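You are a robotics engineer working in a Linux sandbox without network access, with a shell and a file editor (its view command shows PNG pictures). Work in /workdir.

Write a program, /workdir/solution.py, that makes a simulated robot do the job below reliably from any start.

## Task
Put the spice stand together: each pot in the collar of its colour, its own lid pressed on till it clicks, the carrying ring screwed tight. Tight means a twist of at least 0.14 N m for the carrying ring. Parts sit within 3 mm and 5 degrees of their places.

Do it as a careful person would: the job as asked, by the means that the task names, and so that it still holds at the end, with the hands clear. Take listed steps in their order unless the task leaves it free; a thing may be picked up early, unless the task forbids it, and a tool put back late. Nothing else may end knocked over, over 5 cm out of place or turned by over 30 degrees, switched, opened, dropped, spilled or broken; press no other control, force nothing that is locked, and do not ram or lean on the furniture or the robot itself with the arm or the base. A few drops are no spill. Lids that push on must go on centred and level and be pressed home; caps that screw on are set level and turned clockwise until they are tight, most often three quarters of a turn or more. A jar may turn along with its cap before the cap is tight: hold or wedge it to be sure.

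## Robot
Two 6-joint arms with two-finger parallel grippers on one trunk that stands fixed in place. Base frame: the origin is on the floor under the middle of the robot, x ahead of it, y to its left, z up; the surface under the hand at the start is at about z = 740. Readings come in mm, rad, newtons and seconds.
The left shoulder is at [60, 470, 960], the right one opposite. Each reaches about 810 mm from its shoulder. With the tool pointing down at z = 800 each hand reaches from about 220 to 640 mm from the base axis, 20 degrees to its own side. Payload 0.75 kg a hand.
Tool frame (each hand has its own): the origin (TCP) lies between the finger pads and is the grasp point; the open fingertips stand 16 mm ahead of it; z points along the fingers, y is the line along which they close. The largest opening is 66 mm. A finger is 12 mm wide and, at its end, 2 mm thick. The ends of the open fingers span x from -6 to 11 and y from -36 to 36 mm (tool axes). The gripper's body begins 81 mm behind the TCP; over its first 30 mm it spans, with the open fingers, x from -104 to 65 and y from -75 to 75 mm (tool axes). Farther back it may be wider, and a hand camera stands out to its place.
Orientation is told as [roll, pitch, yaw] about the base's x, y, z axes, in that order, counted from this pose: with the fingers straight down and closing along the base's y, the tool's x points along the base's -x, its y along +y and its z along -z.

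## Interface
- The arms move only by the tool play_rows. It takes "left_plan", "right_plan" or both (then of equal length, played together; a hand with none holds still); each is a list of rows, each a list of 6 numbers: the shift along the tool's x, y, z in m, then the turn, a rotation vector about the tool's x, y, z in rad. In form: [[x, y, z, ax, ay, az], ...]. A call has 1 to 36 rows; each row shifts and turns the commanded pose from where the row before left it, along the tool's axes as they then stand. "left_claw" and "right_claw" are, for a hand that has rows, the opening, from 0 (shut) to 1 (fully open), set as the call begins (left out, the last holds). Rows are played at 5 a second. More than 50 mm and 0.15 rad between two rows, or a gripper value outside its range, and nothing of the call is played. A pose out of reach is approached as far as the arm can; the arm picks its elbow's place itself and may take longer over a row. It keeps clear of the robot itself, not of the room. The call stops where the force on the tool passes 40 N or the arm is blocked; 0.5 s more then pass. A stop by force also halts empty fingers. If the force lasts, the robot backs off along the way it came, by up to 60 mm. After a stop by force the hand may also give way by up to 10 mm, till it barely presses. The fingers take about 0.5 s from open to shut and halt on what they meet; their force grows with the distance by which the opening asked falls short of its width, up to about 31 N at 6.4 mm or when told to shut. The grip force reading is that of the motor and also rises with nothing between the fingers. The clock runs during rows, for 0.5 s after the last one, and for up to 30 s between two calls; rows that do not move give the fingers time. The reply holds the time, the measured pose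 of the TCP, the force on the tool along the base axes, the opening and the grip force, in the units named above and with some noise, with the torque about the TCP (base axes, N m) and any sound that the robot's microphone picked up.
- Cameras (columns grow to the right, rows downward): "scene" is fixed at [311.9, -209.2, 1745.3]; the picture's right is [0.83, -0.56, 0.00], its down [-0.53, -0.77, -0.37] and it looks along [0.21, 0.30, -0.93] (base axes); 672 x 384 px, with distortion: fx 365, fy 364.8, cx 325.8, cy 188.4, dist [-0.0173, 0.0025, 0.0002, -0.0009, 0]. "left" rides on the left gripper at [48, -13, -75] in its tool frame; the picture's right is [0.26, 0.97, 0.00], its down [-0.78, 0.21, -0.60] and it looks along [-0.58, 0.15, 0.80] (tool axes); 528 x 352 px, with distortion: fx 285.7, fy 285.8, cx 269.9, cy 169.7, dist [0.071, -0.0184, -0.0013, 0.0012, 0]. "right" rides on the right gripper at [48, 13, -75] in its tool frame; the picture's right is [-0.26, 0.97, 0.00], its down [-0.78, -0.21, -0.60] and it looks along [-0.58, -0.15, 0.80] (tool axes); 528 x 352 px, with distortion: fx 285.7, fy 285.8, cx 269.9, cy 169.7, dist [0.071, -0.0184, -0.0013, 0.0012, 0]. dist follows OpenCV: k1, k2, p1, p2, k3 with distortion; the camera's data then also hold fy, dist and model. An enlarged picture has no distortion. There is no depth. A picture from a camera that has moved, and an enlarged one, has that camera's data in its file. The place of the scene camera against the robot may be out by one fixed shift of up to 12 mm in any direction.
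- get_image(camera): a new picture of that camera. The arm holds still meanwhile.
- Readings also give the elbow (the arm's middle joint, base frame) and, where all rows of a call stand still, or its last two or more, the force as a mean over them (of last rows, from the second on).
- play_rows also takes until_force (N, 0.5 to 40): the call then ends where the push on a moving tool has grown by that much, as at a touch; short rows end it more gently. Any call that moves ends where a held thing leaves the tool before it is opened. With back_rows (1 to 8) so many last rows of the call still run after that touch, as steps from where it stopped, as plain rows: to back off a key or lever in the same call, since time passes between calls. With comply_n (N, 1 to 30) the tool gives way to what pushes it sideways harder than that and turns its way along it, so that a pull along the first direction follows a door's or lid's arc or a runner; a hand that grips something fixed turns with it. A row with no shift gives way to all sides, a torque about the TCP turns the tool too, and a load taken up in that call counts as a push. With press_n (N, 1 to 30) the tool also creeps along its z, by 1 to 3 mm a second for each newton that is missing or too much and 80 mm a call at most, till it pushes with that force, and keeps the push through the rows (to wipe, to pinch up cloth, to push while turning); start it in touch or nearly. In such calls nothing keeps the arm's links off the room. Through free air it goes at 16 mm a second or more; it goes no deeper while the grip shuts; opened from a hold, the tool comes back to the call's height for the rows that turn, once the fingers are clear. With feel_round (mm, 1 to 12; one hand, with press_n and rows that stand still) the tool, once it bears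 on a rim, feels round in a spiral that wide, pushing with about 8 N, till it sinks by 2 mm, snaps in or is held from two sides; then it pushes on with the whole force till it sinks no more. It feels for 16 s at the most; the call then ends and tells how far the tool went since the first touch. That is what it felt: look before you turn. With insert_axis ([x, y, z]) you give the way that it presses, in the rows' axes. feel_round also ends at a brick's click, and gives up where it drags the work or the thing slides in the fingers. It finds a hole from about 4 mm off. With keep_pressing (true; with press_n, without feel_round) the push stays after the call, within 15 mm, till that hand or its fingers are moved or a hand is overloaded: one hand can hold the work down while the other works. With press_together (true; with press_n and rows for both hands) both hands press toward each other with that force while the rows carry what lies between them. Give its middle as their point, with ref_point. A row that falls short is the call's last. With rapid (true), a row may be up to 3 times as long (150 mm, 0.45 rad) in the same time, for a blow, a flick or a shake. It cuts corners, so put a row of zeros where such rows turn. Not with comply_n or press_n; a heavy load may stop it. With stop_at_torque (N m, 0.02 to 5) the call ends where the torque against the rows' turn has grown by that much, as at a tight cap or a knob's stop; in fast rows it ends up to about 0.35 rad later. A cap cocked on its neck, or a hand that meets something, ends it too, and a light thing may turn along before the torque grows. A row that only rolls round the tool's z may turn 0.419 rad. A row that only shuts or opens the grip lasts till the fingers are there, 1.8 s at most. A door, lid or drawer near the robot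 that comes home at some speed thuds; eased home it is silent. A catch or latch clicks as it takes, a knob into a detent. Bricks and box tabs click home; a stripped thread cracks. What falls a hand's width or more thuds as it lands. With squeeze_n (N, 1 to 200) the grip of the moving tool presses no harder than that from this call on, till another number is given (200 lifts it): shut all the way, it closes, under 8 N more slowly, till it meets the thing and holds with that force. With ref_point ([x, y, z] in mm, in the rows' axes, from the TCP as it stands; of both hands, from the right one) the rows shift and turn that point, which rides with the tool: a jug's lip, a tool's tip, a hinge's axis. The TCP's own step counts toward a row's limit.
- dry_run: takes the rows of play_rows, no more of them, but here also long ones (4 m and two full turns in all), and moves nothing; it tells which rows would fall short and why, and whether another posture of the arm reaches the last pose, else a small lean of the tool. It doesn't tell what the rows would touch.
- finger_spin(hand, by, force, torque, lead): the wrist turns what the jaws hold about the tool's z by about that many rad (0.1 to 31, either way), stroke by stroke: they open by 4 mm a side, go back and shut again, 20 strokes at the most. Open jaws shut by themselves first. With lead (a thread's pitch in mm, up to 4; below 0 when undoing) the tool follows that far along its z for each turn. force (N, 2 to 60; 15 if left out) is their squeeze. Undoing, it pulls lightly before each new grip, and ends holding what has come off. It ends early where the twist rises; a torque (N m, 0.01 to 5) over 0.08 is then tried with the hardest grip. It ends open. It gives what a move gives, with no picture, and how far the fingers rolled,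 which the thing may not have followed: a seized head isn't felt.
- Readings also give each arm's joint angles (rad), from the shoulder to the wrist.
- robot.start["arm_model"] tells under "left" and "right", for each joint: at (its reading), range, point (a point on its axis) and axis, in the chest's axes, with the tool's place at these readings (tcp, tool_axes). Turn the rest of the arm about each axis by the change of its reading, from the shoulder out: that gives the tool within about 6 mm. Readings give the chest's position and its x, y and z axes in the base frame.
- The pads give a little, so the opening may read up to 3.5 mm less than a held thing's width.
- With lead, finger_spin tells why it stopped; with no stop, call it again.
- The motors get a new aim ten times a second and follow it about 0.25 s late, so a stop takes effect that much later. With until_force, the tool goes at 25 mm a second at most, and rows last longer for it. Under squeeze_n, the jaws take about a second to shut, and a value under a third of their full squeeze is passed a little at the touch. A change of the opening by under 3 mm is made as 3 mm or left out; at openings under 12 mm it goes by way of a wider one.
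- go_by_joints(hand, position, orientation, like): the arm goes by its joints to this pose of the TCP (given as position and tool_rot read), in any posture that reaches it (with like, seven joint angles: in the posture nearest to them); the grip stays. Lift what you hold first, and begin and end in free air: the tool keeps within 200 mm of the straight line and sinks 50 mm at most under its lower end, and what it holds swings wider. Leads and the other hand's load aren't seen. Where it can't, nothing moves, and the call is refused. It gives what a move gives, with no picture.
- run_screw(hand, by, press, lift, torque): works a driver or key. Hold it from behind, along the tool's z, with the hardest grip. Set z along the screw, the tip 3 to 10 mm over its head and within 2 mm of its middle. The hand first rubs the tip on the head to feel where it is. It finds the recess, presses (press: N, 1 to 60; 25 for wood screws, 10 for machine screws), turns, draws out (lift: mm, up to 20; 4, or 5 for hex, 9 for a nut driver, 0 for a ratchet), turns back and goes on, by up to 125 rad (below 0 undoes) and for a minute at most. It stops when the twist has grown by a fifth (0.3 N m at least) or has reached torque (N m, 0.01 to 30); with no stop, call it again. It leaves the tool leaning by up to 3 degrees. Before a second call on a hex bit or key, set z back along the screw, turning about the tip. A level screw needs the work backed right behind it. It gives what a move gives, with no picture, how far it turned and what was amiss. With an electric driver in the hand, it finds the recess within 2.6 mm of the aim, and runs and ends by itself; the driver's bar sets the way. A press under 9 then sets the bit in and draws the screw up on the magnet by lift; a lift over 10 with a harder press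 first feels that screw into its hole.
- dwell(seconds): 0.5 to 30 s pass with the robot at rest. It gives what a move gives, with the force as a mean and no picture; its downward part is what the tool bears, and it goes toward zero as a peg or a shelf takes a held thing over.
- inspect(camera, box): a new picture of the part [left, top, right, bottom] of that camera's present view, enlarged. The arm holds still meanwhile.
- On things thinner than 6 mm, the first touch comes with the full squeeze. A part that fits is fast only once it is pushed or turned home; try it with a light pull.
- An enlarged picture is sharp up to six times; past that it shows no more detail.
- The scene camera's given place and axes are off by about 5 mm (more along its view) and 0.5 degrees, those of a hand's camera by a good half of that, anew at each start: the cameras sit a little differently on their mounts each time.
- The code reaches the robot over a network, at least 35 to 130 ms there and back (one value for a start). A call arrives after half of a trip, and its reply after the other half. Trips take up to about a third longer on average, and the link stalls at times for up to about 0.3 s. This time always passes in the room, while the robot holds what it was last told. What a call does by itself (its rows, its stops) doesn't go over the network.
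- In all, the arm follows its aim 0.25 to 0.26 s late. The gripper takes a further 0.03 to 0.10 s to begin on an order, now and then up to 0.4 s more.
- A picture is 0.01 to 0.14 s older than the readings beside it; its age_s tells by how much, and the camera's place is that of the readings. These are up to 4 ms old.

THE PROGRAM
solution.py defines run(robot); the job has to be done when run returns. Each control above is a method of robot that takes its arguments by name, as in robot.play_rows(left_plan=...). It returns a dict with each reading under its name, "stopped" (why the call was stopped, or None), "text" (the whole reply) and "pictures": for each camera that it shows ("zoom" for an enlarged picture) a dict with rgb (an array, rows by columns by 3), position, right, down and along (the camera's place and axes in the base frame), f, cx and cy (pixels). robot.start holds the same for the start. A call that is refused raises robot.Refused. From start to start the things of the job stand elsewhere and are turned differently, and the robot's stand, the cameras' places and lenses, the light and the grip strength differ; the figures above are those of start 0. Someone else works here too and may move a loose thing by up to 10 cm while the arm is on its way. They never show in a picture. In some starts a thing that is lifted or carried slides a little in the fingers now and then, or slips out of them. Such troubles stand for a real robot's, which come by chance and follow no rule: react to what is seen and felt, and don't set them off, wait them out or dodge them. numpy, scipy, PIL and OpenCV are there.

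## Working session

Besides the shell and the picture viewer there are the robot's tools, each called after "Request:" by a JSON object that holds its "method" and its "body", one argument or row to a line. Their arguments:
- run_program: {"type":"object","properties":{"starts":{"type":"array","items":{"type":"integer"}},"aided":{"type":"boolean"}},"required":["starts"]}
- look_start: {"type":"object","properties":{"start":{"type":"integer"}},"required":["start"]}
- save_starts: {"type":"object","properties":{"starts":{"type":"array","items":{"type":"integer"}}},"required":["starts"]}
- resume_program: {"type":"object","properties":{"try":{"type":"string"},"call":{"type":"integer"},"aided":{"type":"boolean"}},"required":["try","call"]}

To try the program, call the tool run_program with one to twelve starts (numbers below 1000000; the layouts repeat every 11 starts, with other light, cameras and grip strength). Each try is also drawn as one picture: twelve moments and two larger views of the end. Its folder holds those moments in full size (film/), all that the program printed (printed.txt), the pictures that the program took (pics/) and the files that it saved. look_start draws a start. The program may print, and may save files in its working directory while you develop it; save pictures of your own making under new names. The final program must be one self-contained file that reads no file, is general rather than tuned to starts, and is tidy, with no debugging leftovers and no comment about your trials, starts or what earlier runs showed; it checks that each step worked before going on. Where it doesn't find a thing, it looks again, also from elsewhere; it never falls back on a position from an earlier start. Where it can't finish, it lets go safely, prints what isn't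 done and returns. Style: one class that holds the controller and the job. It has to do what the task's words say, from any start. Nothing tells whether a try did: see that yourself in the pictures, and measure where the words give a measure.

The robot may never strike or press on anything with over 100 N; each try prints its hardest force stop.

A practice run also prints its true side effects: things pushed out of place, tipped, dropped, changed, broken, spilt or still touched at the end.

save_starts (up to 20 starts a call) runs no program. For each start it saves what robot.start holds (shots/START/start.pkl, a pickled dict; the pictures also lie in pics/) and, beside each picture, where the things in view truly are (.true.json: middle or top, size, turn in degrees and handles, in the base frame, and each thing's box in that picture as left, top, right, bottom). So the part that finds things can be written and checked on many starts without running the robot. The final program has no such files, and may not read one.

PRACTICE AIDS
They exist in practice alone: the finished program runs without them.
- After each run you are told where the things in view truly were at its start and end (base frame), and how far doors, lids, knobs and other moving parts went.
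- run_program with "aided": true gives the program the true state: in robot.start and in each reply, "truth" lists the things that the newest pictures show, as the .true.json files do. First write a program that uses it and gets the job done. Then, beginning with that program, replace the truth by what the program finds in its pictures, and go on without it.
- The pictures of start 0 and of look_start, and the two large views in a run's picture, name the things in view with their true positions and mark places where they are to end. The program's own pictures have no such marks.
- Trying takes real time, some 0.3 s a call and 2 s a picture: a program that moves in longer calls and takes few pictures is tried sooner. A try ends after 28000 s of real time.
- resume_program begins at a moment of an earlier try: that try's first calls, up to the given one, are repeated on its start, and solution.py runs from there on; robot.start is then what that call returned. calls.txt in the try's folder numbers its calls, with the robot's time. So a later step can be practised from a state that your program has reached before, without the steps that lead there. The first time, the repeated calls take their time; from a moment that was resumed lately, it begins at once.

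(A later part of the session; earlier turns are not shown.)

```bash
cd /workdir; cat src/c_ctrl.py
```

```text
# ---------------------------------------------------------------- the controller and the job

TABLE_Z, BOARD_Z = 740.0, 750.0
LIFT = 65.0
NEAR_LOOK = shift(x=10, z=-50)
LEG_COST = 6.0
RIMS = {"pot": 12.0, "lid": 6.0, "ring": 10.0}
WRIST_TURN = 2.85
TIGHT_READING = 0.33
LEAST_SCORE = 0.45
WORKING_REACH = 566.0
MOST_FAILURES = 6
WORK_AREA = ((240, 780), (-540, 600))
SWEEP = [np.array([500.0, y, BOARD_Z]) for y in (110, 340, -110, -340)]

# Where a part is gripped on its axis, how wide it is there, how far to open, how far the tool may lean
# from that axis and in which turns about it (degrees), and whether the part can be fitted from this grip.
Grip = namedtuple("Grip", "height width opening leans spins fits")
POT_GRIP = Grip(22, 48, 66, (0, 180), (0,), True)
KNOB_GRIP = Grip(20.5, 15, 36, (0, 50), (0,), True)
FLANGE_GRIP = Grip(6.5, 49, 66, (60, 180), (0,), False)
STEM_GRIP = Grip(32, 9, 26, (40, 140), (65, 78, 90, 102, 115), False)
LOOP_GRIP = Grip(77, 40, 62, (0, 0), (90,), True)
WRENCH_GRIP = Grip(81, 4.5, 62, (0, 0), (0,), True)
STUD_GRIP = Grip(28, 6, 26, (0, 45), (0,), False)
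GRIPS = {"pot": (POT_GRIP,), "lid": (KNOB_GRIP, FLANGE_GRIP), "ring": (STEM_GRIP, LOOP_GRIP), "stand": (STUD_GRIP,)}

# The turns about its axis that leave a part's grips as they are, and the tilts (degrees) at which it may
# be let go on the way, each with the tilt that it then comes to rest at.
SYMMETRY = {"pot": spins(24), "lid": spins(24), "ring": spins(2), "stand": spins(24)}
RELEASES = {"pot": ((0, 0), (30, 0), (90, 90)), "lid": ((0, 0), (35, 0)), "ring": ((0, 0), (95.4, 95.4))}

# The tilts at which a thing may be found, each with the step and the range of its turns (all in degrees);
# on top of the stand, a part may also be propped up at other tilts.
ATTITUDES = {"stand": ((0, 10, 90),), "pot": ((0, 1, 1), (22, 60, 360), (90, 20, 360), (180, 1, 1)),
             "lid": ((0, 1, 1), (22, 60, 360), (134, 30, 360)), "ring": ((0, 30, 180), (95.4, 8, 360))}
PROPPED = {"pot": ((45, 30, 360), (68, 20, 360), (112, 20, 360)),
           "lid": ((45, 30, 360), (68, 30, 360), (90, 20, 360), (112, 30, 360), (157, 60, 360), (180, 1, 1)),
           "ring": ((20, 15, 360), (40, 10, 360), (65, 8, 360), (125, 8, 360))}


@lru_cache
def grasp_poses(grip):
    """A grip's tool poses in the part's frame; the fingertips pass the part's axis by 3 mm."""
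    leans = [lean for lean in range(-175, 181, 5) if grip.leans[0] <= abs(lean) <= grip.leans[1]]
    pinch = (FINGERTIP - 3 * UP) * (grip is not WRENCH_GRIP, 1, 1)
    return np.array([shift(z=grip.height) @ turn(z=spin * DEG) @ turn(y=lean * DEG) @ FINGERS_DOWN @ shift(*-pinch)
                     for spin in grip.spins for lean in leans])


def resting(shape, point, tilt, yaw):
    """The pose in which a shape, tilted by so many degrees, rests on a level surface on the near side of a point."""
    pose = turn(z=yaw) @ turn(x=tilt * DEG)
    corners = carry(pose, shape.hull)
    return shift(*(point - (corners[:, 0].max(), carry(pose, shape.middle)[1], corners[:, 2].min()))) @ pose


def attitudes(tilts, yaw=0.0):
    return [turn(z=yaw + (spin - (span - step) / 2) * DEG) @ turn(x=tilt * DEG)
            for tilt, step, span in tilts for spin in range(0, span, step)]


def grid(pitch):
    """Points at the board's height all over the work area."""
    return np.array(list(product(*(np.arange(low, high + 1, pitch) for low, high in WORK_AREA), [BOARD_Z])))


def cheapest(options):
    """The option of least cost, or None if all costs are infinite."""
    return min((option for option in options if np.isfinite(option.cost)), key=lambda option: option.cost, default=None)


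class SpiceStandJob:
    def __init__(self, robot):
        self.robot, self.reading = robot, robot.start
        self.lens = {camera: make_view(camera, picture) for camera, picture in robot.start["pictures"].items()}
        self.told_mount = {hand: inv(self.told_tool(hand)) @ self.lens[hand].told for hand in HANDS}
        self.aim = {hand: self.joints(hand) for hand in HANDS}
        self.way = {hand: np.ones(6) for hand in HANDS}
        self.lead = {hand: np.array([[-3, -43, -9, -3, -3, -3], [3, -6, 3, 3, 3, 3]]) / 1000 for hand in HANDS}
        self.held, self.unknowns, self.sounds = {}, [], ""
        self.spread = np.zeros((0, 0))
        self.offsets = {hand: self.unknown(np.array([1, 1.5, 1.5, 3, 3, 1]) * DEG, angles=np.zeros(6)) for hand in HANDS}
        self.base = {hand: self.unknown([4, 4, 2] + [0.1 * DEG] * 3) for hand in HANDS}
        self.mount = {hand: self.unknown([3, 3, 7] + [0.35 * DEG] * 3) for hand in HANDS}
        self.mount["scene"] = self.unknown([9, 9, 14] + [0.5 * DEG] * 3)
        self.last_looked = {hand: self.joints(hand) for hand in HANDS}
        self.stand, *self.parts = [self.add_thing(shape) for shape in [STAND] + [POT] * 4 + [LID] * 4 + [RING]]
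        self.home, self.back_line, self.collar_colours, self.mirages = None, WORK_AREA[0][1], None, []

    # ------------------------------------------------------------ where things truly are

    def unknown(self, doubt, **fields):
        """Adds six unknowns to the filter: the errors of a pose, or of an arm's joint readings."""
        first = len(self.spread)
        self.spread = np.pad(self.spread, (0, 6))
        entry = SimpleNamespace(**{"pose": np.eye(4), "pivot": ORIGIN, "angles": None, **fields}, rows=slice(first, first + 6))
        self.unknowns.append(entry)
        self.doubt(entry, doubt)
        return entry

    def doubt(self, entry, doubt):
        self.spread[entry.rows, :] = self.spread[:, entry.rows] = 0
        self.loosen(entry, doubt)

    def loosen(self, entry, doubt):
        self.spread[entry.rows, entry.rows] += np.diag(np.square(doubt))

    def add_thing(self, shape):
        """A thing is `found` once its pose is roughly known, and `checked` once a hand's camera has seen it there."""
        return self.unknown(np.zeros(6), shape=shape, kind=shape.name, pivot=shape.middle, found=False, checked=False,
                            colour=None, tints=np.zeros((len(shape.paints), 4)), seat=None, failures=0)

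    def suppose(self, thing, pose):
        """Starts a thing's pose afresh; one that is nearly upright is taken to stand level."""
        if thing is self.stand:
            thing.pose = shift(*pose[:2, 3], BOARD_Z) @ turn(z=heading(pose[:3, 0]))
            self.doubt(thing, [40, 40, 0.3, 0.001, 0.001, 0.3])
        elif tilt_of(pose) < LEVEL:
            thing.pose = levelled(pose, thing.pivot)
            self.doubt(thing, [40, 40, 8, 0.004, 0.004, 0.3])
        else:
            thing.pose = pose
            self.doubt(thing, [40, 40, 8, 0.3, 0.3, 0.3])

    def joints(self, hand):
        return np.delete(self.reading[hand + "_joint angles"], 2) * JOINT_SIGN[hand]

    def told_tool(self, hand):
        return pose_from_reading(self.reading[hand + "_position"], self.reading[hand + "_tool_rot"])

    def corrected(self, hand, told):
        q = self.joints(hand)
        return self.base[hand].pose @ forward(hand, q + self.offsets[hand].angles) @ inv(forward(hand, q)) @ told

    def tool(self, hand):
        return self.corrected(hand, self.told_tool(hand))

    def camera_pose(self, view):
        told = view.told if view.camera == "scene" else self.corrected(view.camera, view.told)
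        return told @ self.mount[view.camera].pose

    def camera_now(self, camera):
        return self.camera_pose(self.lens[camera]) if camera == "scene" else self.tool(camera) @ self.camera_on_hand(camera)

    def camera_on_hand(self, hand):
        return self.told_mount[hand] @ self.mount[hand].pose

    def solve(self, hand, tool):
        """The joint readings at which the tool truly has this pose."""
        return inverse(hand, inv(self.base[hand].pose) @ tool) - self.offsets[hand].angles

    def filter_update(self, residual, information, gate=np.inf):
        """An iterated Kalman step; residual() gives the misfit and its slopes against the unknowns.

        Returns False, and changes nothing, if the misfit is more than `gate` standard deviations.
        """
        total = np.zeros(len(self.spread))
        for iteration in range(3):
            misfit, blocks = residual()
            slopes = np.zeros((6, len(total)))
            for entry, block in blocks:
                slopes[:, entry.rows] = block
            weight = information @ inv(np.eye(6) + slopes @ self.spread @ slopes.T @ information)
            if iteration == 0:
                self.surprise = np.sqrt(abs(misfit @ weight @ misfit))
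                if self.surprise > gate:
                    return False
            gain = self.spread @ slopes.T @ weight
            step = -gain @ (misfit - slopes @ total) - total
            total += step
            for entry in self.unknowns:
                if entry.angles is None:
                    entry.pose = nudge(entry.pose, step[entry.rows], entry.pivot)
                else:
                    entry.angles = entry.angles + step[entry.rows]
        self.spread = self.spread - gain @ slopes @ self.spread
        self.spread = (self.spread + self.spread.T) / 2
        return True

    def learn(self, view, thing, fit):
        """Takes in a sighting of a resting thing, which may have moved; False if the sighting makes no sense."""
        hand, mount = view.camera, self.mount[view.camera]
        if hand in HANDS:
            travel = min(1.0, np.sqrt(norm(self.joints(hand) - self.last_looked[hand])))
            self.loosen(self.base[hand], travel * np.array([0.5] * 3 + [0] * 3))
            self.loosen(self.offsets[hand], travel * np.array([0.02, 0.05, 0.05, 0.08, 0.08, 0.03]) * DEG)
            self.last_looked[hand] = self.joints(hand)

        def lever(arm):
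            return np.block([[np.eye(3), np.cross(arm, np.eye(3))], [np.zeros((3, 3)), np.eye(3)]])

        def residual():
            camera = self.camera_pose(view)
            point, axes = carry(camera @ fit.seen, thing.pivot), np.kron(np.eye(2), camera[:3, :3])
            blocks = [(thing, -np.eye(6)), (mount, axes @ lever(carry(fit.seen, thing.pivot)))]
            if hand in HANDS:
                blocks += [(self.base[hand], lever(point)),
                           (self.offsets[hand], jacobian(hand, self.joints(hand) + self.offsets[hand].angles, point))]
            return difference(camera @ fit.seen, thing.pose, thing.pivot), blocks

        distance, ray = norm(carry(fit.seen, thing.pivot)), unit(carry(fit.seen, thing.pivot))
        floor = np.diag([0.15 ** 2] * 3 + [(0.25 / thing.shape.size) ** 2] * 3)
        floor[:3, :3] += np.outer(ray, ray) * (0.2 * distance / thing.shape.size) ** 2
        information = fit.information @ inv(np.eye(6) + floor @ fit.information)
        axes = np.kron(np.eye(2), self.camera_pose(view)[:3, :3])
        information = axes @ information @ axes.T
        sensible = self.filter_update(residual, information, gate=7)
        if not sensible:
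            self.suppose(thing, self.camera_pose(view) @ fit.seen)
            sensible = self.filter_update(residual, information, gate=10)
        self.ride()
        return sensible

    def ride(self):
        """Keeps the parts that are in their seats with the stand."""
        for thing in self.seated():
            thing.pose = self.stand.pose @ thing.seat

    def seated(self):
        return [thing for thing in self.parts if thing.seat is not None]

    def loose(self):
        return [thing for thing in self.parts if thing.seat is None]

    def standing_about(self):
        """The parts that rest at a known place."""
        return [thing for thing in self.parts if thing.found and all(hold.thing is not thing for hold in self.held.values())]

    def learn_mount(self, hand, fit):
        mount, point = self.mount[hand], carry(fit.seen, FINGERTIP)

        def residual():
            block = np.zeros((6, 6))
            block[:3] = np.hstack([np.eye(3), np.cross(point, np.eye(3))])
            misfit = carry(mount.pose, point) - carry(inv(self.told_mount[hand]), FINGERTIP)
            return np.r_[misfit, ORIGIN], [(mount, block)]

        self.filter_update(residual, np.diag([0.3 ** -2, 0.3 ** -2, 0.6 ** -2, 0, 0, 0]))

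    # ------------------------------------------------------------ moving

    def call(self, control, **arguments):
        reply = getattr(self.robot, control)(**arguments)
        if "left_position" in reply:
            self.reading = reply
        self.sounds += reply["text"]
        return reply

    def play(self, hand, rows, opening=None, **options):
        """Plays rows, in several calls if need be; False if the arm was stopped."""
        if opening is not None:
            options[hand + "_claw"] = float(np.clip(opening / FULL_OPENING, 0, 1))
        for first in range(0, len(rows), 36):
            reply = self.call("play_rows", **{hand + "_plan": np.array(rows[first:first + 36], float).tolist()}, **options)
            if reply["stopped"] or "out of reach" in reply["text"]:
                self.aim[hand] = self.joints(hand)
                return False
        return True

    def wait(self, hand, rows=3, **options):
        return self.play(hand, np.zeros((rows, 6)), **options)

    def drive(self, hand, aims, pace=40.0, rest=1, **options):
        """Takes the motors' aim through these joint angles at `pace` mm a row or less."""
        path = [self.aim[hand]]
        for end in aims:
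            fine = np.linspace(path[-1], end, 2 + int(np.abs(end - path[-1]).max() / 0.05))
            steps = np.array([difference(forward(hand, b), forward(hand, a)) for a, b in zip(fine[:-1], fine[1:])])
            rows = np.max([norm(steps[:, :3], axis=1) / pace, norm(steps[:, 3:], axis=1) / 0.135,
                           np.abs(np.diff(fine, axis=0)).max(axis=1) / 0.2], axis=0) + 1e-9
            marks = np.linspace(0, rows.sum(), int(rows.sum()) + 2)[1:]
            path += list(np.column_stack([np.interp(marks, np.r_[0, rows.cumsum()], angles) for angles in fine.T]))
        poses = [forward(hand, q) for q in path]
        moves = [inv(a) @ b for a, b in zip(poses[:-1], poses[1:])] + [np.eye(4)] * rest
        self.aim[hand] = aims[-1]
        return self.play(hand, [np.r_[move[:3, 3] / 1000, rotation_vector(move)] for move in moves], **options)

    def leading(self, hand, q):
        """The aim that brings the joints to q against their friction, given the way each is going."""
        return q + np.where(self.way[hand] > 0, self.lead[hand][1], self.lead[hand][0])

    def follow(self, hand, path, free=True, **options):
        """Moves through joint angles; a move through free air also updates the leads."""
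        before, aims = self.joints(hand), []
        turned, last = np.zeros(6, bool), before
        for q in path:
            way = np.where(np.abs(q - last) > 0.002, np.sign(q - last), self.way[hand])
            turned |= way != self.way[hand]
            slack = way != self.way[hand]
            self.way[hand] = way
            if slack[1:3].any() and np.abs(q - last).max() > 0.02:
                aims.append(self.leading(hand, last))
            aims.append(self.leading(hand, q))
            last = q
        done = self.drive(hand, aims, **options)
        if done and free:
            self.learn_leads(hand, last, turned & (np.abs(last - before).max() < 0.1))
        return done

    def learn_leads(self, hand, wanted, one_sided):
        error, lead = 0.6 * np.clip(wanted - self.joints(hand), -0.02, 0.02), self.lead[hand]
        for side, way in enumerate((-1, 1)):
            lead[side] += error * np.where(self.way[hand] == way, 1, np.where(one_sided, 0.3, 1))
        overlap = np.maximum(lead[0] - lead[1], 0) / 2
        lead += np.outer([-1, 1], overlap)

    def anchor(self, hand):
        """Sets the motors' aim to where the arm is, so that it is known again."""
        self.aim[hand] = self.joints(hand) + self.lead[hand].mean(axis=0)
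        pose = forward(hand, self.aim[hand])
        with suppress(self.robot.Refused):
            self.call("go_by_joints", hand=hand, position=pose[:3, 3].tolist(), orientation=rpy_of(pose),
                      like=np.insert(self.aim[hand] * JOINT_SIGN[hand], 2, 0).tolist())

    def glide(self, hand, goal, **options):
        """Moves the tool in a straight line."""
        start = self.tool(hand)
        step = difference(goal, start)
        count = int(max(norm(step[:3]) / 20, norm(step[3:]) / 0.1)) + 1
        path = [self.solve(hand, nudge(start, step * (k + 1) / count)) for k in range(count)]
        path = np.unwrap([self.joints(hand)] + [q for q in path if np.isfinite(q).all()], axis=0)[1:]
        return len(path) > 0 and self.follow(hand, list(path), **options)

    def edge_over(self, hand, step, rows=1, **options):
        """Shifts the motors' aim by a small step in base axes, whatever the tool rests on."""
        aim = forward(hand, self.aim[hand])
        moved = inverse(hand, shift(*step) @ aim)
        return np.isfinite(moved).all() and self.drive(hand, [moved], max(norm(step) / rows, 0.1) + 0.01, **options)

    def press(self, hand, newtons, **options):
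        """Leans on what the tool rests on by so much more, straight down, by winding up the soft joints."""
        lever = jacobian(hand, self.joints(hand), carry(self.told_tool(hand), FINGERTIP))[2] / 1000
        return self.drive(hand, [self.aim[hand] - newtons * lever / JOINT_STIFFNESS], 4, **options)

    def settle(self, hand, goal, within=0.7, height=2.5, point=FINGERTIP):
        """Brings a point of the tool right over its goal, making do with less the longer it takes."""
        for leeway in (1, 1, 1.1, 1.25, 1.4, 1.6, 1.8, 2, 2.3, 2.6):
            miss = difference(goal, self.tool(hand), point) / leeway
            if abs(miss[2]) > height or norm(miss[:2]) > 3 or norm(miss[3:]) > 2 * DEG:
                self.glide(hand, shift(z=-0.3 * height * np.sign(miss[2])) @ goal, pace=8)
            elif norm(miss[:2]) > within:
                self.edge_over(hand, np.r_[miss[:2] * leeway, 0])
            else:
                return True
        return False

    def opening(self, hand):
        return self.reading[hand + "_grip_width"]

    def borne(self, hand):
        """The force with which the tool is held up."""
        return self.reading[hand + "_wrist_force"][2]

    # ------------------------------------------------------------ looking

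    def view(self, camera, box=None):
        """An undistorted picture of a part of the camera's view, or of all of it."""
        box = np.r_[0, 0, self.lens[camera].size] if box is None else box
        reply = self.call("inspect", camera=camera, box=[int(side) for side in box])
        return make_view(camera, reply["pictures"]["zoom"])

    def view_of(self, camera, point, radius):
        """An enlarged picture of what lies within `radius` of a point, as far as the camera takes it in."""
        lens = self.lens[camera]
        local = carry(inv(self.camera_now(camera)), point)
        share = 2 * radius * lens.f * norm(local) / max(local[2], 1) ** 2 / lens.size[1]
        half = lens.size / 2 * np.clip(share, 1 / 6, 1)
        pixel = np.clip(project(lens, local), half, lens.size - half)
        return self.view(camera, np.r_[pixel - half, pixel + half])

    def cover(self, view, thing):
        """Notes what may stand between the camera and this thing."""
        hand, to_camera = view.camera, inv(self.camera_pose(view))
        if hand in HANDS:
            to_hand = inv(self.camera_on_hand(hand))
            view.covers = [(carry(to_hand, corners), 0) for corners in finger_corners(self.opening(hand))]
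        if thing is not self.stand:
            view.screen = self.stand.shape, inv(to_camera @ self.stand.pose)
        others = [(other.shape, other.pose) for other in self.standing_about()
                  if other is not thing and (other.seat is None or other.kind == "ring")]
        others += [(hold.thing.shape, self.tool(holder) @ hold.pose) for holder, hold in self.held.items()]
        for shape, pose in others:
            corners = carry(to_camera @ pose, shape.hull)
            if corners[:, 2].min() > 10:
                view.covers.append((corners, norm(corners.mean(axis=0))))

    def sight(self, camera, thing, reach, others=()):
        """Looks for a resting thing within `reach` of its supposed pose or of other poses, and learns from it."""
        shape = thing.shape
        view = self.view_of(camera, carry(thing.pose, thing.pivot), shape.size + reach)
        self.cover(view, thing)
        pose = self.camera_pose(view)
        guesses = inv(pose) @ [thing.pose, *others]
        fit = strongest(search(view, shape, guesses, reach, 0.6 * reach, 1.5 if thing is self.stand else 1.0), pose)
        self.trace(view, thing, fit)
        if fit.score < LEAST_SCORE or not self.learn(view, thing, fit):
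            return False
        if shape.paints:
            thing.tints += tints(view, shape, fit.seen)
        return True

    def sight_held(self, hand):
        """Finds how the held thing sits in the fingers, if it shows clearly enough."""
        grip, to_camera = self.held[hand], inv(self.camera_on_hand(hand))
        shape = grip.thing.shape
        view = self.view(hand)
        view.covers = [(carry(to_camera, corners), 0) for corners in finger_corners(self.opening(hand))]
        pinch = carry(inv(grip.pose), FINGERTIP)
        guesses = [to_camera @ nudge(grip.pose, np.array([0, 0, 0, 0, tip * DEG, 0]), pinch) for tip in (0, -6, 6, -14, 14)]
        fit = strongest(search(view, shape, guesses, 8, 6, 0.75), self.camera_now(hand))
        self.trace(view, grip.thing, fit)
        if fit.score > LEAST_SCORE + 0.02 * min(norm(difference(fit.seen, guesses[0], shape.middle)[:3]), 6):
            grip.pose = inv(to_camera) @ fit.seen

    def calibrate_mount(self, hand):
        view = self.view(hand)
        fit = fit_fingers(view, inv(self.camera_on_hand(hand)), self.opening(hand))
        self.trace(view, None, fit)
        if fit.score > 0.4:
            self.learn_mount(hand, fit)
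        return fit.score > 0.4

    def trace(self, view, thing, fit):
        pass
```

```bash
cd /workdir; cat src/d_plan.py
```

```text
    # ------------------------------------------------------------ planning

    def obstacles(self, *skip):
        """Upright cylinders (x, y, radius, top) round all resting things but those in `skip`."""
        x, y, z = self.stand.pose[:3, 3]
        cylinders = [(x, y, 91, z + COLLAR_TOP)]
        for thing in [self.stand] + self.standing_about():
            if any(thing is other for other in skip):
                continue
            corners, middle = carry(thing.pose, thing.shape.hull), carry(thing.pose, thing.pivot)
            radius = 12 if thing is self.stand else norm((corners - middle)[:, :2], axis=1).max()
            if thing.kind == "lid" and tilt_of(thing.pose) < 5 * DEG:
                cylinders += [(*middle[:2], radius, thing.pose[2, 3] + 10), (*middle[:2], 7.5, corners[:, 2].max())]
            else:
                cylinders.append((*middle[:2], radius, corners[:, 2].max()))
        return np.array(cylinders)

    def clearance(self, points, obstacles):
        """The least distance from a list of points to the obstacles, the leaflet and the robot's base plate."""
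        x, y, z = np.moveaxis(points, -1, 0)
        room = np.minimum(self.back_line + 0.5 * (z - TABLE_Z) - x, np.maximum(x - PLATE_FRONT, z - PLATE_TOP))
        for cx, cy, radius, top in obstacles:
            room = np.minimum(room, np.maximum(np.hypot(x - cx, y - cy) - radius, z - top))
        return room.min(axis=-1)

    def strain(self, hand, tools):
        """How near to its joints' limits the arm comes at each pose; infinite beyond them."""
        q = self.solve(hand, tools)
        margin = np.minimum(q - JOINT_LOW, JOINT_HIGH - q) / (0.1, 0.1, 0.2, 0.6, 0.4, 0.5)
        strain = np.square(np.maximum(1 - margin, 0)).sum(axis=-1) + 0.05 * np.abs(q[..., [3, 5]]).sum(axis=-1)
        return np.where((margin >= 0).all(axis=-1), strain, np.inf)

    def pose_costs(self, hand, tools, opening, obstacles, floor):
        """The cost of working at each tool pose; infinite where the hand has no room or no way in."""
        costs = np.full(tools.shape[:-2], np.inf)
        usable = (tools[..., 2, 2] < -np.cos(53 * DEG)) & (np.abs(tools[..., 2, 1]) < 0.5)
        tools = tools[usable]
        strain = np.max([self.strain(hand, way) for way in (tools, tools @ NEAR_LOOK, shift(z=LIFT) @ tools)], axis=0)
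        usable[usable], tools, strain = np.isfinite(strain), tools[np.isfinite(strain)], strain[np.isfinite(strain)]
        points = carry(tools, hand_points(opening))
        room = np.min([self.clearance(points, obstacles), self.clearance(points - 25 * tools[:, None, :3, 2], obstacles),
                       points[:, 24:, 2].min(axis=1) - max(floor, BOARD_Z), 8 * (points[:, :8, 2].min(axis=1) - floor + 1)],
                      axis=0)
        tilt, glance = np.pi - tilt_of(tools), np.pi - tilt_of(tools @ self.told_mount[hand])
        cost = strain + (tilt / (25 * DEG)) ** 2 + (glance / (55 * DEG)) ** 2 + 8 * tools[:, 2, 1] ** 2
        costs[usable] = np.where(room < 0, np.inf, cost + 4 * np.maximum(1 - room / 14, 0) ** 2)
        return costs

    def berth(self, thing, poses, extra=0.0, is_seat=False, skip=()):
        """A place where a thing can rest, in any of these poses, with the cost of each hand's grasps there."""
        berth = SimpleNamespace(poses=poses, is_seat=is_seat, extra=extra, onward=0.0 if is_seat else np.inf, costs={},
                                obstacles=self.obstacles(thing, *skip), floor=carry(poses[0], thing.shape.hull)[:, 2].min())
        for hand, grip in product(HANDS, GRIPS[thing.kind]):
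            if grip.fits or not is_seat:
                berth.costs[hand, grip] = self.pose_costs(hand, poses[:, None] @ grasp_poses(grip), grip.opening,
                                                          berth.obstacles, berth.floor)
        return berth

    def seat_of(self, thing):
        """Where a part belongs, in the stand's frame."""
        if thing.kind == "ring":
            return shift(z=BOSS_TOP)
        if thing.kind == "lid" and self.pot_under(thing):
            return shift(*self.pot_under(thing)[0].seat[:2, 3], COLLAR_FLOOR + LID_SEAT)
        return shift(*COLLARS[self.collar_colours.index(thing.colour)], COLLAR_FLOOR + LID_SEAT * (thing.kind == "lid"))

    def pot_under(self, thing):
        """A list of the seated pot of this thing's colour, if there is one."""
        return [other for other in self.seated() if other.kind == "pot" and other.colour == thing.colour]

    def free_spots(self, thing):
        """Clear spots on the table just in front of the board: one in the middle and one to each side."""
        obstacles, spots = self.obstacles(thing), []
        for middle in (0, 110, -140):
            row = [np.array([self.home[0, 3] - 188, middle + y, TABLE_Z]) for y in (0, 35, -35, 70, -70)]
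            spots += [spot for spot in row
                      if self.clearance(spot[None] - (thing.shape.size, 0, 0), obstacles) > thing.shape.size + 15][:1]
        return spots

    def berths(self, thing):
        """A part's seat and the places where it may be put down on the way, each with the cost from there on."""
        berths = [self.berth(thing, self.stand.pose @ self.seat_of(thing) @ spins(24), is_seat=True,
                             skip=self.pot_under(thing) + [self.stand])]
        for spot in self.free_spots(thing):
            upright = self.berth(thing, resting(thing.shape, spot, 0, 0) @ spins(24))
            upright.ends_as = upright
            berths.append(upright)
            for (tilt, final_tilt), yaw in product(RELEASES[thing.kind][1:], np.arange(12) * 30 * DEG):
                if thing.kind == "ring" or tilt_of(thing.pose) > 60 * DEG:
                    berths.append(self.berth(thing, resting(thing.shape, spot, tilt, yaw) @ SYMMETRY[thing.kind], 3.0))
                    berths[-1].ends_as = berths[-1] if final_tilt else upright
        for _ in range(3):
            onward = self.onward_costs(berths)
            for berth in berths[1:]:
                legs = [(costs.min(axis=0) + onward[key]).min() for key, costs in berth.ends_as.costs.items()]
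                berth.onward = LEG_COST + berth.extra + min(legs)
        return berths

    @staticmethod
    def onward_costs(berths):
        """For each hand and grasp, the cost of the best way on once the part is held like that."""
        onward = {}
        for berth in berths:
            for key, costs in berth.costs.items():
                onward[key] = np.minimum(onward.get(key, np.inf), costs.min(axis=0) + berth.onward)
        return onward

    def best_grasp(self, thing, hands=HANDS):
        """The grasp with which the best way to the thing's seat begins, or None."""
        variants = SYMMETRY[thing.kind]
        onward = {} if thing is self.stand else self.onward_costs(self.berths(thing))
        options = []
        for (hand, grip), costs in self.berth(thing, thing.pose @ variants).costs.items():
            costs = costs + onward.get((hand, grip), 0.0 if thing is self.stand else np.inf)
            variant, grasp = np.unravel_index(costs.argmin(), costs.shape)
            if hand in hands:
                options.append(SimpleNamespace(cost=costs.min(), hand=hand, grip=grip,
                                               local=variants[variant] @ grasp_poses(grip)[grasp]))
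        return cheapest(options)

    def best_placing(self, hand, aside=False):
        """Where and in which pose the held thing is best put next, or None; `aside` rules out its seat."""
        hold, options = self.held[hand], []
        for berth in self.berths(hold.thing)[aside:]:
            if (hand, hold.grip) in berth.costs:
                costs = self.pose_costs(hand, berth.poses @ inv(hold.pose), hold.grip.opening, berth.obstacles, berth.floor)
                options.append(SimpleNamespace(cost=costs.min() + min(berth.onward, 100), pose=berth.poses[costs.argmin()],
                                               is_seat=berth.is_seat))
        return cheapest(options)

    def travel(self, hand, tool):
        """Goes to a pose through free air, higher up where something is in the way."""
        start, goal = self.joints(hand), self.solve(hand, tool)
        if not np.isfinite(goal).all():
            return False
        points = hand_points(self.opening(hand))
        if hand in self.held:
            points = np.vstack([points, carry(self.held[hand].pose, self.held[hand].thing.shape.hull)])
        obstacles, base, offsets = self.obstacles(), self.base[hand].pose, self.offsets[hand].angles

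        def room(a, b):
            clouds = carry(np.array([base @ forward(hand, q + offsets) for q in np.linspace(a, b, 25)]), points)
            return np.minimum(self.clearance(clouds, obstacles), clouds[..., 2].min(axis=1) - BOARD_Z)

        def raised(q, by):
            return np.clip(q + by * np.array([0, -1.4, 0.6, 0, 0.8, 0]), JOINT_LOW, JOINT_HIGH) if by else q

        direct = room(start, goal)
        if direct.min() > min(18, direct[0] - 1, direct[-1] - 1):
            return self.follow(hand, [goal], rest=2)
        rise = next((by for by in (0.05, 0.1, 0.2, 0.3) if room(raised(start, by), raised(goal, by)).min() > 18), 0.4)
        return self.follow(hand, [raised(start, rise), raised(goal, rise), goal], rest=2)

    def face(self, hand, point, distance, swing=0.0, roll=0.0):
        """Takes the hand to where its camera has a good view of a point."""
        choices = np.array(list(product((1, 1.2, 1.5, 1.9), np.arange(0, 46, 5) * DEG)))
        tools = np.array([gaze(hand, point, distance * far, tilt, swing, roll) for far, tilt in choices])
        points = carry(tools, hand_points(FULL_OPENING))
        room = np.minimum(self.clearance(points, self.obstacles()), points[..., 2].min(axis=1) - BOARD_Z - 20)
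        costs = np.where(room > 25, self.strain(hand, tools) + 6 * choices[:, 0] + ((choices[:, 1] - 0.15) / 0.45) ** 2, np.inf)
        return np.isfinite(costs.min()) and self.travel(hand, tools[costs.argmin()])

    def park(self, hand):
        """Takes the hand aside, out of the scene camera's view of the board."""
        tool = shift(*(SHOULDER[hand] + (280, 0, 20))) @ FINGERS_DOWN
        if np.abs(self.solve(hand, tool) - self.joints(hand)).max() > 0.15:
            self.travel(hand, tool)

    def take_turn(self, hand):
        """Makes room for a hand to work, and opens it."""
        self.park(HANDS[hand == "left"])
        if self.opening(hand) < FULL_OPENING - 2:
            self.wait(hand, 1, opening=FULL_OPENING)

    def calibrate(self, hand):
        """Learns the errors of an arm and its camera from its own fingers and three views of the stand."""
        self.take_turn(hand)
        seen = 0
        for swing, roll in ((0, 0), (-30, -25), (30, 25)):
            if self.face(hand, carry(self.stand.pose, self.stand.pivot), 230, swing * DEG, roll * DEG):
                if not seen:
                    self.calibrate_mount(hand)
                tips = () if seen else tipped(STAND, self.stand.pose, 4 * DEG)
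                seen += self.sight(hand, self.stand, 15 if seen else 40, tips)
        return seen >= 2

    # ------------------------------------------------------------ handling

    def locate(self, camera, thing, reach=30.0):
        """Looks for a thing that may have moved, turned or tipped."""
        self.suppose(thing, thing.pose)
        if thing is self.stand:
            others = [thing.pose @ turn(z=spin * DEG) for spin in (-40, -30, -20, -10, 10, 20, 30, 40)]
        else:
            rest = levelled(thing.pose, thing.pivot) if tilt_of(thing.pose) < 35 * DEG else thing.pose
            others = tipped(thing.shape, rest, 10 * DEG) + tipped(thing.shape, rest, 22 * DEG)[1:]
        return self.sight(camera, thing, reach, others)

    def visit(self, hand, thing):
        """Has a good look at a thing, from another side too if it doesn't show from the first."""
        self.take_turn(hand)
        thing.checked = any(self.face(hand, carry(thing.pose, thing.pivot), 190, swing * DEG, swing * DEG)
                            and self.locate(hand, thing) for swing in (0, 30))
        if not thing.checked:
            self.missed(thing)
        return thing.checked

    def missed(self, thing):
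        """Notes that a thing is not where it seemed to be."""
        thing.checked = False
        self.mirages.append((thing.shape, carry(thing.pose, thing.pivot)))

    def grip(self, thing, hands=HANDS):
        """Looks at a thing from afar and from near and shuts the fingers on it; returns the grasp, or None."""
        grasp = self.best_grasp(thing, hands)
        if grasp is None:
            return None
        hand = grasp.hand
        grasp = self.best_grasp(thing, [hand]) if self.visit(hand, thing) else None
        if grasp is None:
            return None
        self.wait(hand, 1, opening=grasp.grip.opening)
        if not (self.travel(hand, thing.pose @ grasp.local @ NEAR_LOOK) and self.sight(hand, thing, 8)):
            return None
        tool = thing.pose @ grasp.local
        self.settle(hand, tool @ shift(z=-28), 2.5, 5)
        self.settle(hand, tool, 1.2, 1.5)
        self.wait(hand, 5, opening=0)
        if not 0.45 * grasp.grip.width < self.opening(hand) < grasp.grip.width + 3.5:
            self.let_go(hand, grasp.grip.opening)
            self.missed(thing)
            return None
        return grasp

    def take(self, thing):
        """Grips a part; returns the hand that has it, or None."""
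        grasp = self.grip(thing)
        if grasp is None:
            return None
        in_hand = inv(self.tool(grasp.hand)) @ thing.pose
        in_hand = shift(y=-carry(in_hand, (0, 0, grasp.grip.height))[1]) @ in_hand
        self.held[grasp.hand] = SimpleNamespace(thing=thing, pose=in_hand, grip=grasp.grip)
        return grasp.hand

    def lift(self, hand):
        self.glide(hand, shift(z=LIFT) @ self.tool(hand), pace=20)
        return self.check_hold(hand)

    def check_hold(self, hand):
        """Whether the part is still in the fingers; if so, looks how it sits there."""
        if self.holding(hand):
            self.sight_held(hand)
        return self.holding(hand)

    def holding(self, hand):
        return self.opening(hand) > 0.45 * self.held[hand].grip.width

    def let_go(self, hand, opening=None):
        """Opens the fingers and draws them back."""
        if hand in self.held:
            hold = self.held.pop(hand)
            self.suppose(hold.thing, self.tool(hand) @ hold.pose)
            opening = hold.grip.opening
        self.wait(hand, 4, opening=opening)
        tool = self.tool(hand)
        self.glide(hand, tool @ shift(z=-25), pace=15, rest=0)
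        self.glide(hand, tool @ NEAR_LOOK)

    def put_down(self, hand, pose):
        """Sets the held part down on the table."""
        hold = self.held[hand]
        if not (self.travel(hand, shift(z=LIFT) @ pose @ inv(hold.pose)) and self.holding(hand)):
            return False
        self.glide(hand, shift(z=20) @ pose @ inv(hold.pose))
        if not self.check_hold(hand):
            return False
        goal = pose @ inv(hold.pose)
        self.settle(hand, shift(z=7) @ goal, 3, 3)
        self.glide(hand, shift(z=-2) @ goal, free=False, pace=4, rest=2)
        self.let_go(hand)
        hold.thing.checked = self.locate(hand, hold.thing, 12) or self.visit(hand, hold.thing)
        return hold.thing.checked

    def unload(self):
        """Empties the hands after a step has failed: what is still held is put down, what fell is lost."""
        for hand, hold in list(self.held.items()):
            if self.holding(hand):
                height = BOARD_Z + 100 - carry(self.tool(hand) @ hold.pose, hold.thing.shape.hull)[:, 2].min()
                self.glide(hand, shift(z=max(height, 0)) @ self.tool(hand), pace=20)
                placing = self.best_placing(hand, aside=True)
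                if placing:
                    self.put_down(hand, placing.pose)
            if hand in self.held:
                if self.holding(hand):
                    self.glide(hand, shift(z=-110) @ self.tool(hand), free=False, pace=5, until_force=10)
                self.let_go(hand)
                hold.thing.checked = False
```

```bash
cd /workdir; cat src/e_seat.py src/f_job.py
```

```text
    # ------------------------------------------------------------ fitting the parts

    def shake_stand(self, by=2.0):
        """Allows for the stand having been nudged."""
        self.loosen(self.stand, [by, by, 0, 0, 0, by / 60])

    def enter(self, hand, pose):
        """Lowers the held part past the rim of its seat, in the turn that `pose` has; False if it won't go."""
        hold = self.held[hand]
        rim, facing = RIMS[hold.thing.kind], turn(*rotation_vector(pose))

        def above(height, aside=(0, 0)):
            seat = carry(self.stand.pose @ self.seat_of(hold.thing), ORIGIN)
            return shift(*(seat + (*aside, height))) @ facing @ inv(hold.pose)

        def look(reach):
            return self.holding(hand) and self.sight(hand, self.stand, reach) and self.check_hold(hand)

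        self.shake_stand()
        if not (self.travel(hand, above(LIFT)) and look(20)):
            return False
        for aside in ((0, 0), (0, 0), (1.3, 0), (-1.3, 0), (0, 1.3), (0, -1.3)):
            self.glide(hand, above(rim + 14), pace=15, rest=2)
            self.shake_stand(1.0)
            if not look(6):
                return False
            foot = hold.pose[:3, 3]
            self.settle(hand, above(rim + 4, aside), 0.6, 2.5, foot)
            self.note("hover", hand, above(0))
            self.glide(hand, above(rim - 5, aside), free=False, pace=4)
            for _ in range(5):
                miss = difference(above(0, aside), self.tool(hand), foot)
                self.note("down", hand, above(0))
                if -miss[2] < max(rim - 3, 4.5) or "snap" in self.sounds or not self.holding(hand):
                    return self.holding(hand)
                self.edge_over(hand, np.r_[np.clip(0.7 * miss[:2], -1.5, 1.5), -1])
        return False

    def note(self, text, hand, goal):
        pass

    def set_in(self, hand):
        """Lowers the pot until it stands on its collar's floor."""
        tool = self.tool(hand)
        height = carry(inv(self.stand.pose) @ tool, self.held[hand].pose[:3, 3])[2] - COLLAR_FLOOR
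        self.glide(hand, shift(z=-height - 3) @ tool, free=False, pace=5)
        return True

    def press_on(self, hand):
        """Presses the lid down ever harder until it clicks."""
        unloaded = self.aim[hand]
        for _ in range(14):
            self.note("press", hand, self.stand.pose @ self.seat_of(self.held[hand].thing) @ inv(self.held[hand].pose))
            if "snap" in self.sounds or self.borne(hand) > 32 or not self.press(hand, 3.5):
                break
        self.drive(hand, [unloaded], 8)
        return "snap" in self.sounds

    def twist(self, hand):
        """The clockwise torque with which the wrist turns."""
        return self.reading[hand + "_moment"][2]

    def screw(self, hand):
        """Turns the ring clockwise, stroke by stroke, until it bears well over the torque that counts as tight."""
        self.stroke(hand)
        for _ in range(12):
            if not self.regrip(hand):
                return False
            if not self.stroke(hand) and self.tighten(hand):
                return True
        return False

    def stroke(self, hand):
        """Presses lightly and turns the wrist clockwise to its end; False if the torque rose on the way."""
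        self.press(hand, 10 - max(self.borne(hand), 0))
        free = self.drive(hand, [np.r_[self.aim[hand][:5], WRIST_TURN]], stop_at_torque=0.15)
        self.note("stroke", hand, self.stand.pose @ shift(z=BOSS_TOP) @ inv(self.held[hand].pose))
        return free and self.twist(hand) < 0.15

    def tighten(self, hand):
        """Turns on in small steps as far as the wrist goes; True once the torque holds at rest."""
        self.press(hand, 10 - max(self.borne(hand), 0))
        while self.aim[hand][5] < WRIST_TURN + 0.1 and self.holding(hand):
            self.drive(hand, [self.aim[hand] + np.r_[np.zeros(5), 0.04 if self.twist(hand) > 0.1 else 0.08]], rest=2)
            self.note("tighten", hand, self.tool(hand))
            if self.twist(hand) > TIGHT_READING:
                self.drive(hand, [np.r_[self.aim[hand][:5], self.joints(hand)[5]]])
                return True
        return False

    def regrip(self, hand):
        """Lets go of the ring, turns the wrist back and takes the ring's loop by its flat sides."""
        hold = self.held[hand]
        seat = shift(z=BOSS_TOP + 1.5) @ turn(z=heading((inv(self.stand.pose) @ self.tool(hand) @ hold.pose)[:3, 0]))
        self.wait(hand, 3, opening=WRENCH_GRIP.opening)
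        self.press(hand, -10)
        grasps = seat @ SYMMETRY["ring"] @ grasp_poses(WRENCH_GRIP)[0]
        rolls = self.solve(hand, self.stand.pose @ grasps)[:, 5]
        if not np.isfinite(rolls).all():
            return False
        choice = np.where(rolls > -WRIST_TURN, rolls, np.inf).argmin()
        self.drive(hand, [np.r_[self.aim[hand][:5], rolls[choice]]], rest=2)
        self.shake_stand()
        self.sight(hand, self.stand, 8)
        self.settle(hand, self.stand.pose @ grasps[choice], 1.2, 2)
        self.wait(hand, 4, opening=0)
        hold.pose, hold.grip = inv(self.tool(hand)) @ self.stand.pose @ seat, WRENCH_GRIP
        return self.holding(hand) and self.opening(hand) < 12

    def in_place(self, thing, high=0.0):
        """Whether a part's pose is that of its seat, or up to `high` mm above it."""
        seat = inv(self.stand.pose) @ thing.pose
        miss = seat[:3, 3] - self.seat_of(thing)[:3, 3]
        return norm(miss[:2]) < 3.5 and -3.5 < miss[2] < 3 + high and tilt_of(seat) < 5 * DEG

    def confirm(self, hand, thing):
        """Looks whether a part sits in its place; if so, it counts as a piece of the stand from now on."""
        facing = turn(z=heading((inv(self.stand.pose) @ thing.pose)[:3, 0]))
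        for swing in (None, 0, 30):
            if swing is not None:
                self.face(hand, carry(self.stand.pose, self.seat_of(thing)[:3, 3]), 200, swing * DEG, swing * DEG)
            self.shake_stand()
            self.suppose(thing, self.stand.pose @ self.seat_of(thing) @ facing)
            if self.sight(hand, self.stand, 10) and self.sight(hand, thing, 8):
                seat = inv(self.stand.pose) @ thing.pose
                self.note("seat %s %s %.1f" % (thing.kind, seat[:3, 3] - self.seat_of(thing)[:3, 3], tilt_of(seat) / DEG), hand, self.tool(hand))
                if self.in_place(thing):
                    thing.seat = shift(z=self.seat_of(thing)[2, 3] - seat[2, 3]) @ levelled(seat)
                    self.stand.shape = loaded(STAND, [(other.shape, other.seat[:3, 3]) for other in self.seated()
                                                      if other.kind != "ring"])
                    self.ride()
                    return True
        return False

    def advance(self, thing, aside=False):
        """Takes a part and fits it, or else puts it where it can be taken on from."""
        if thing.kind == "pot" and self.in_place(thing):
            return self.confirm(nearer_hand(thing.pose[:3, 3]), thing)
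        hand = self.take(thing)
        if hand is None:
            return False
        self.sounds = ""
        if aside or not self.in_place(thing, 4):
            placing = self.lift(hand) and self.best_placing(hand, aside)
            if not placing:
                return False
            if not placing.is_seat:
                return self.put_down(hand, placing.pose)
            if not self.enter(hand, placing.pose):
                return False
        fast = {"pot": self.set_in, "lid": self.press_on, "ring": self.screw}[thing.kind](hand)
        self.let_go(hand)
        return fast and self.confirm(hand, thing)

    # ------------------------------------------------------------ finding things

    def charts(self, zoom, places=()):
        """Yields top views with their cameras: the scene camera's, then the hands' from one place after another."""
        for hand in HANDS:
            self.park(hand)
        yield "scene", self.chart("scene", zoom)
        for point in [*places, *SWEEP]:
            hand = nearer_hand(point)
            self.take_turn(hand)
            if self.face(hand, np.array([*point[:2], BOARD_Z]), 330):
                yield hand, self.chart(hand, 1)

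    def chart(self, camera, zoom):
        """A top view of as much of the work area as a camera takes in, with spots to search round."""
        lens, pose = self.lens[camera], self.camera_now(camera)
        pitch = max(30.0, 0.06 * (pose[2, 3] - BOARD_Z))
        pixels, tile = project(lens, carry(inv(pose), grid(pitch))), lens.size / zoom
        inside = ((pixels > -15) & (pixels < lens.size + 15)).all(axis=1)
        corners = np.array(list(product(np.linspace(0, 1, int(np.ceil(zoom))), repeat=2))) * (lens.size - tile)
        views = [self.view(camera, np.r_[corner, corner + tile]) for corner in corners
                 if (np.abs(pixels[inside] - corner - tile / 2) < tile / 2).all(axis=1).any()]
        chart = chart_of(views, pose, grid(pitch))
        chart.spots, chart.pitch = grid(pitch)[inside], pitch
        return chart

    def find_stand(self):
        for camera, chart in self.charts(1.9):
            guesses = attitudes(ATTITUDES["stand"], heading(self.stand.pose[:3, 0]))
            fit = strongest(scan(chart, self.stand.shape, guesses, chart.spots, 2), chart.told)
            if fit and fit.score > 0.35:
                self.suppose(self.stand, chart.told @ fit.seen)
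                if self.sight(camera, self.stand, 15):
                    return True
        return False

    def candidates(self, chart, shape, on_stand):
        """What may be a loose part of this shape, on top of the stand or beside it; each with its weight."""
        off_middle = norm((chart.spots - self.stand.pose[:3, 3])[:, :2], axis=1)
        if on_stand:
            spots, tilts = chart.spots[off_middle < 91 + chart.pitch] + 20 * UP, ATTITUDES[shape.name] + PROPPED[shape.name]
        else:
            spots, tilts = chart.spots[off_middle > 91 - chart.pitch / 2], ATTITUDES[shape.name]
        found = []
        for fit in scan(chart, shape, attitudes(tilts), spots, 18, 15 if on_stand else 1.5):
            pose = chart.told @ fit.seen
            middle = carry(pose, shape.middle)
            if (fit.score > LEAST_SCORE and fit.evidence > 50 and middle[0] < self.back_line
                    and (on_stand or norm((middle - self.stand.pose[:3, 3])[:2]) > 100)):
                doubts = sum(seemed is shape and norm((middle - at)[:2]) < 25 for seemed, at in self.mirages)
                found.append(SimpleNamespace(shape=shape, pose=pose, middle=middle,
                                             weight=fit.evidence * 0.4 ** doubts * (0.75 if on_stand else 1)))
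        return found

    def share_out(self, candidates, sought):
        """Gives the likeliest candidates to the sought parts; True if each got one that leaves little doubt."""
        for thing in sought:
            thing.found = thing.checked = False
            thing.tints[:] = 0
        clear = 0
        for candidate in sorted(candidates, key=lambda candidate: -candidate.weight):
            takers = [thing for thing in sought if thing.shape is candidate.shape and not thing.found]
            rivals = [thing for thing in self.standing_about() if thing.seat is None or thing.shape is candidate.shape
                      or thing.kind == "lid" and candidate.shape is POT]
            if takers and all(norm((candidate.middle - carry(rival.pose, rival.pivot))[:2]) > 36 for rival in rivals):
                self.suppose(takers[0], candidate.pose)
                takers[0].found = True
                clear += candidate.weight > 80
        return clear == len(sought)

    def still_there(self, chart, thing):
        fits = search(chart, thing.shape, [inv(chart.told) @ thing.pose], 12, 0, doubt=(30, 30, 3, 0.03, 0.03, 0.03))
        return max(fit.score for fit in fits) > LEAST_SCORE + 0.05

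    def survey(self):
        """Finds the loose parts that are not, or no longer, where they were last checked."""
        lost = [thing.pose[:3, 3] for thing in self.loose() if thing.colour and not thing.checked]
        sought, candidates = None, []
        for _, chart in self.charts(3.8, lost[:2]):
            if sought is None:
                sought = [thing for thing in self.loose() if not (thing.checked and self.still_there(chart, thing))]
            for on_stand in (False, True):
                for shape in (POT, LID, RING):
                    if any(thing.shape is shape for thing in sought):
                        candidates += self.candidates(chart, shape, on_stand)
                if self.share_out(candidates, sought):
                    return

    def take_stock(self):
        """Looks afresh where the stand and all loose parts are."""
        for hand in HANDS:
            self.park(hand)
        if self.locate("scene", self.stand) or self.find_stand():
            self.survey()

    def check_parts(self):
        """Looks at each newly found part from near by, and tells the colours apart."""
        for thing in sorted(self.loose(), key=lambda thing: thing.pose[1, 3]):
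            if thing.found and not thing.checked:
                thing.found = self.visit(nearer_hand(thing.pose[:3, 3]), thing)
        self.collar_colours = colours_of(self.stand.tints, COLOURS)
        for kind in ("pot", "lid"):
            things = [thing for thing in self.loose() if thing.kind == kind]
            used = [thing.colour for thing in self.seated() if thing.kind == kind]
            if things:
                colours = colours_of(np.vstack([thing.tints for thing in things]), [c for c in COLOURS if c not in used])
                for thing, colour in zip(things, colours):
                    thing.colour = colour

    # ------------------------------------------------------------ moving the stand

    def blockers(self, goal):
        """The loose parts that the stand would touch on its way to a point."""
        way = np.linspace(self.stand.pose[:2, 3], goal[:2], 12)
        return [thing for thing in self.loose() if thing.found
                and cdist(carry(thing.pose, thing.shape.hull)[:, :2], way).min() < 98]

    def far_off(self):
        return min(norm((self.stand.pose[:3, 3] - SHOULDER[hand])[:2]) for hand in HANDS) > WORKING_REACH + 5

    def draw_near(self):
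        """Takes one step toward having the stand where a hand can work on it from straight above."""
        here = self.stand.pose[:3, 3]
        hand = nearer_hand(here)
        bearings = heading(here - SHOULDER[hand]) + np.linspace(-0.2, 0.2, 41)
        goals = [np.r_[SHOULDER[hand][:2] + WORKING_REACH * np.array([np.cos(a), np.sin(a)]), here[2]] for a in bearings]
        goal = min(goals, key=lambda goal: norm(goal - here) + 300 * len(self.blockers(goal))
                   + 30 * max(abs(goal[0] - self.home[0, 3] + 20) - 45, 0))
        if self.blockers(goal):
            return self.advance(self.blockers(goal)[0], aside=True)
        if self.grip(self.stand, [hand]) is None:
            return False
        way, start = goal - self.stand.pose[:3, 3], self.tool(hand)
        self.glide(hand, shift(*way[:2] / np.ceil(norm(way) / 40)) @ start, free=False, pace=12)
        self.stand.pose = shift(*difference(self.tool(hand), start)[:2]) @ self.stand.pose
        self.ride()
        self.let_go(hand, STUD_GRIP.opening)
        return self.locate(hand, self.stand)

    def put_back(self):
        """Pushes the stand toward where it stood, by its rim and with both open fingers."""
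        hand = nearer_hand(self.stand.pose[:3, 3])
        if not self.visit(hand, self.stand):
            return False
        way = (self.home - self.stand.pose)[:3, 3] * (1, 1, 0)
        facing = turn(z=heading(way)) @ turn(y=-25 * DEG) @ FINGERS_DOWN @ shift(*-FINGERTIP)
        start, end = (shift(*(at - gap * unit(way) + 3 * UP)) @ facing
                      for at, gap in ((self.stand.pose[:3, 3], 105), (self.home[:3, 3], 100)))
        if self.blockers(self.home[:3, 3]) or not np.isfinite(self.strain(hand, np.array([start, end]))).all():
            return False
        if not self.travel(hand, shift(z=40) @ start):
            return False
        self.settle(hand, start, 3, 1.5)
        self.glide(hand, end, free=False, pace=8)
        self.glide(hand, start, pace=20) if norm(way) < 30 else self.glide(hand, shift(*(-20 * unit(way) + 10 * UP)) @ end)
        self.glide(hand, shift(z=60) @ self.tool(hand))
        self.stand.pose = shift(*(way - 12 * unit(way))) @ self.stand.pose
        self.ride()
        return self.visit(hand, self.stand)

    # ------------------------------------------------------------ the job

    def next_part(self):
        """Pots come first, then their lids, then the ring; among like parts, the one that has failed least."""
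        ready = [thing for thing in self.loose() if thing.failures < MOST_FAILURES
                 and (thing.kind != "lid" or self.pot_under(thing))]
        return min(ready, key=lambda thing: (list(RIMS).index(thing.kind), not thing.found, thing.failures), default=None)

    def assemble(self):
        in_doubt = True
        for _ in range(80):
            self.step_done()
            if in_doubt:
                self.take_stock()
            self.check_parts()
            thing = self.next_part()
            if thing is None:
                return
            if self.far_off() and self.stand.failures < 4:
                thing, done = self.stand, self.draw_near()
            else:
                done = thing.found and self.advance(thing)
            in_doubt = not done
            if in_doubt:
                thing.failures += 1
                self.unload()

    def step_done(self):
        pass

    def strayed(self):
        return norm((self.stand.pose - self.home)[:2, 3])

    def run(self):
        for hand in HANDS:
            self.anchor(hand)
        if self.find_stand():
            self.back_line = self.stand.pose[0, 3] + 178
            self.calibrate("left")
            self.calibrate("right")
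            self.home = self.stand.pose.copy()
            self.finish()

    def finish(self):
        self.assemble()
        for _ in range(3):
            if self.strayed() > 35:
                self.put_back()
        for hand in HANDS:
            self.park(hand)
```

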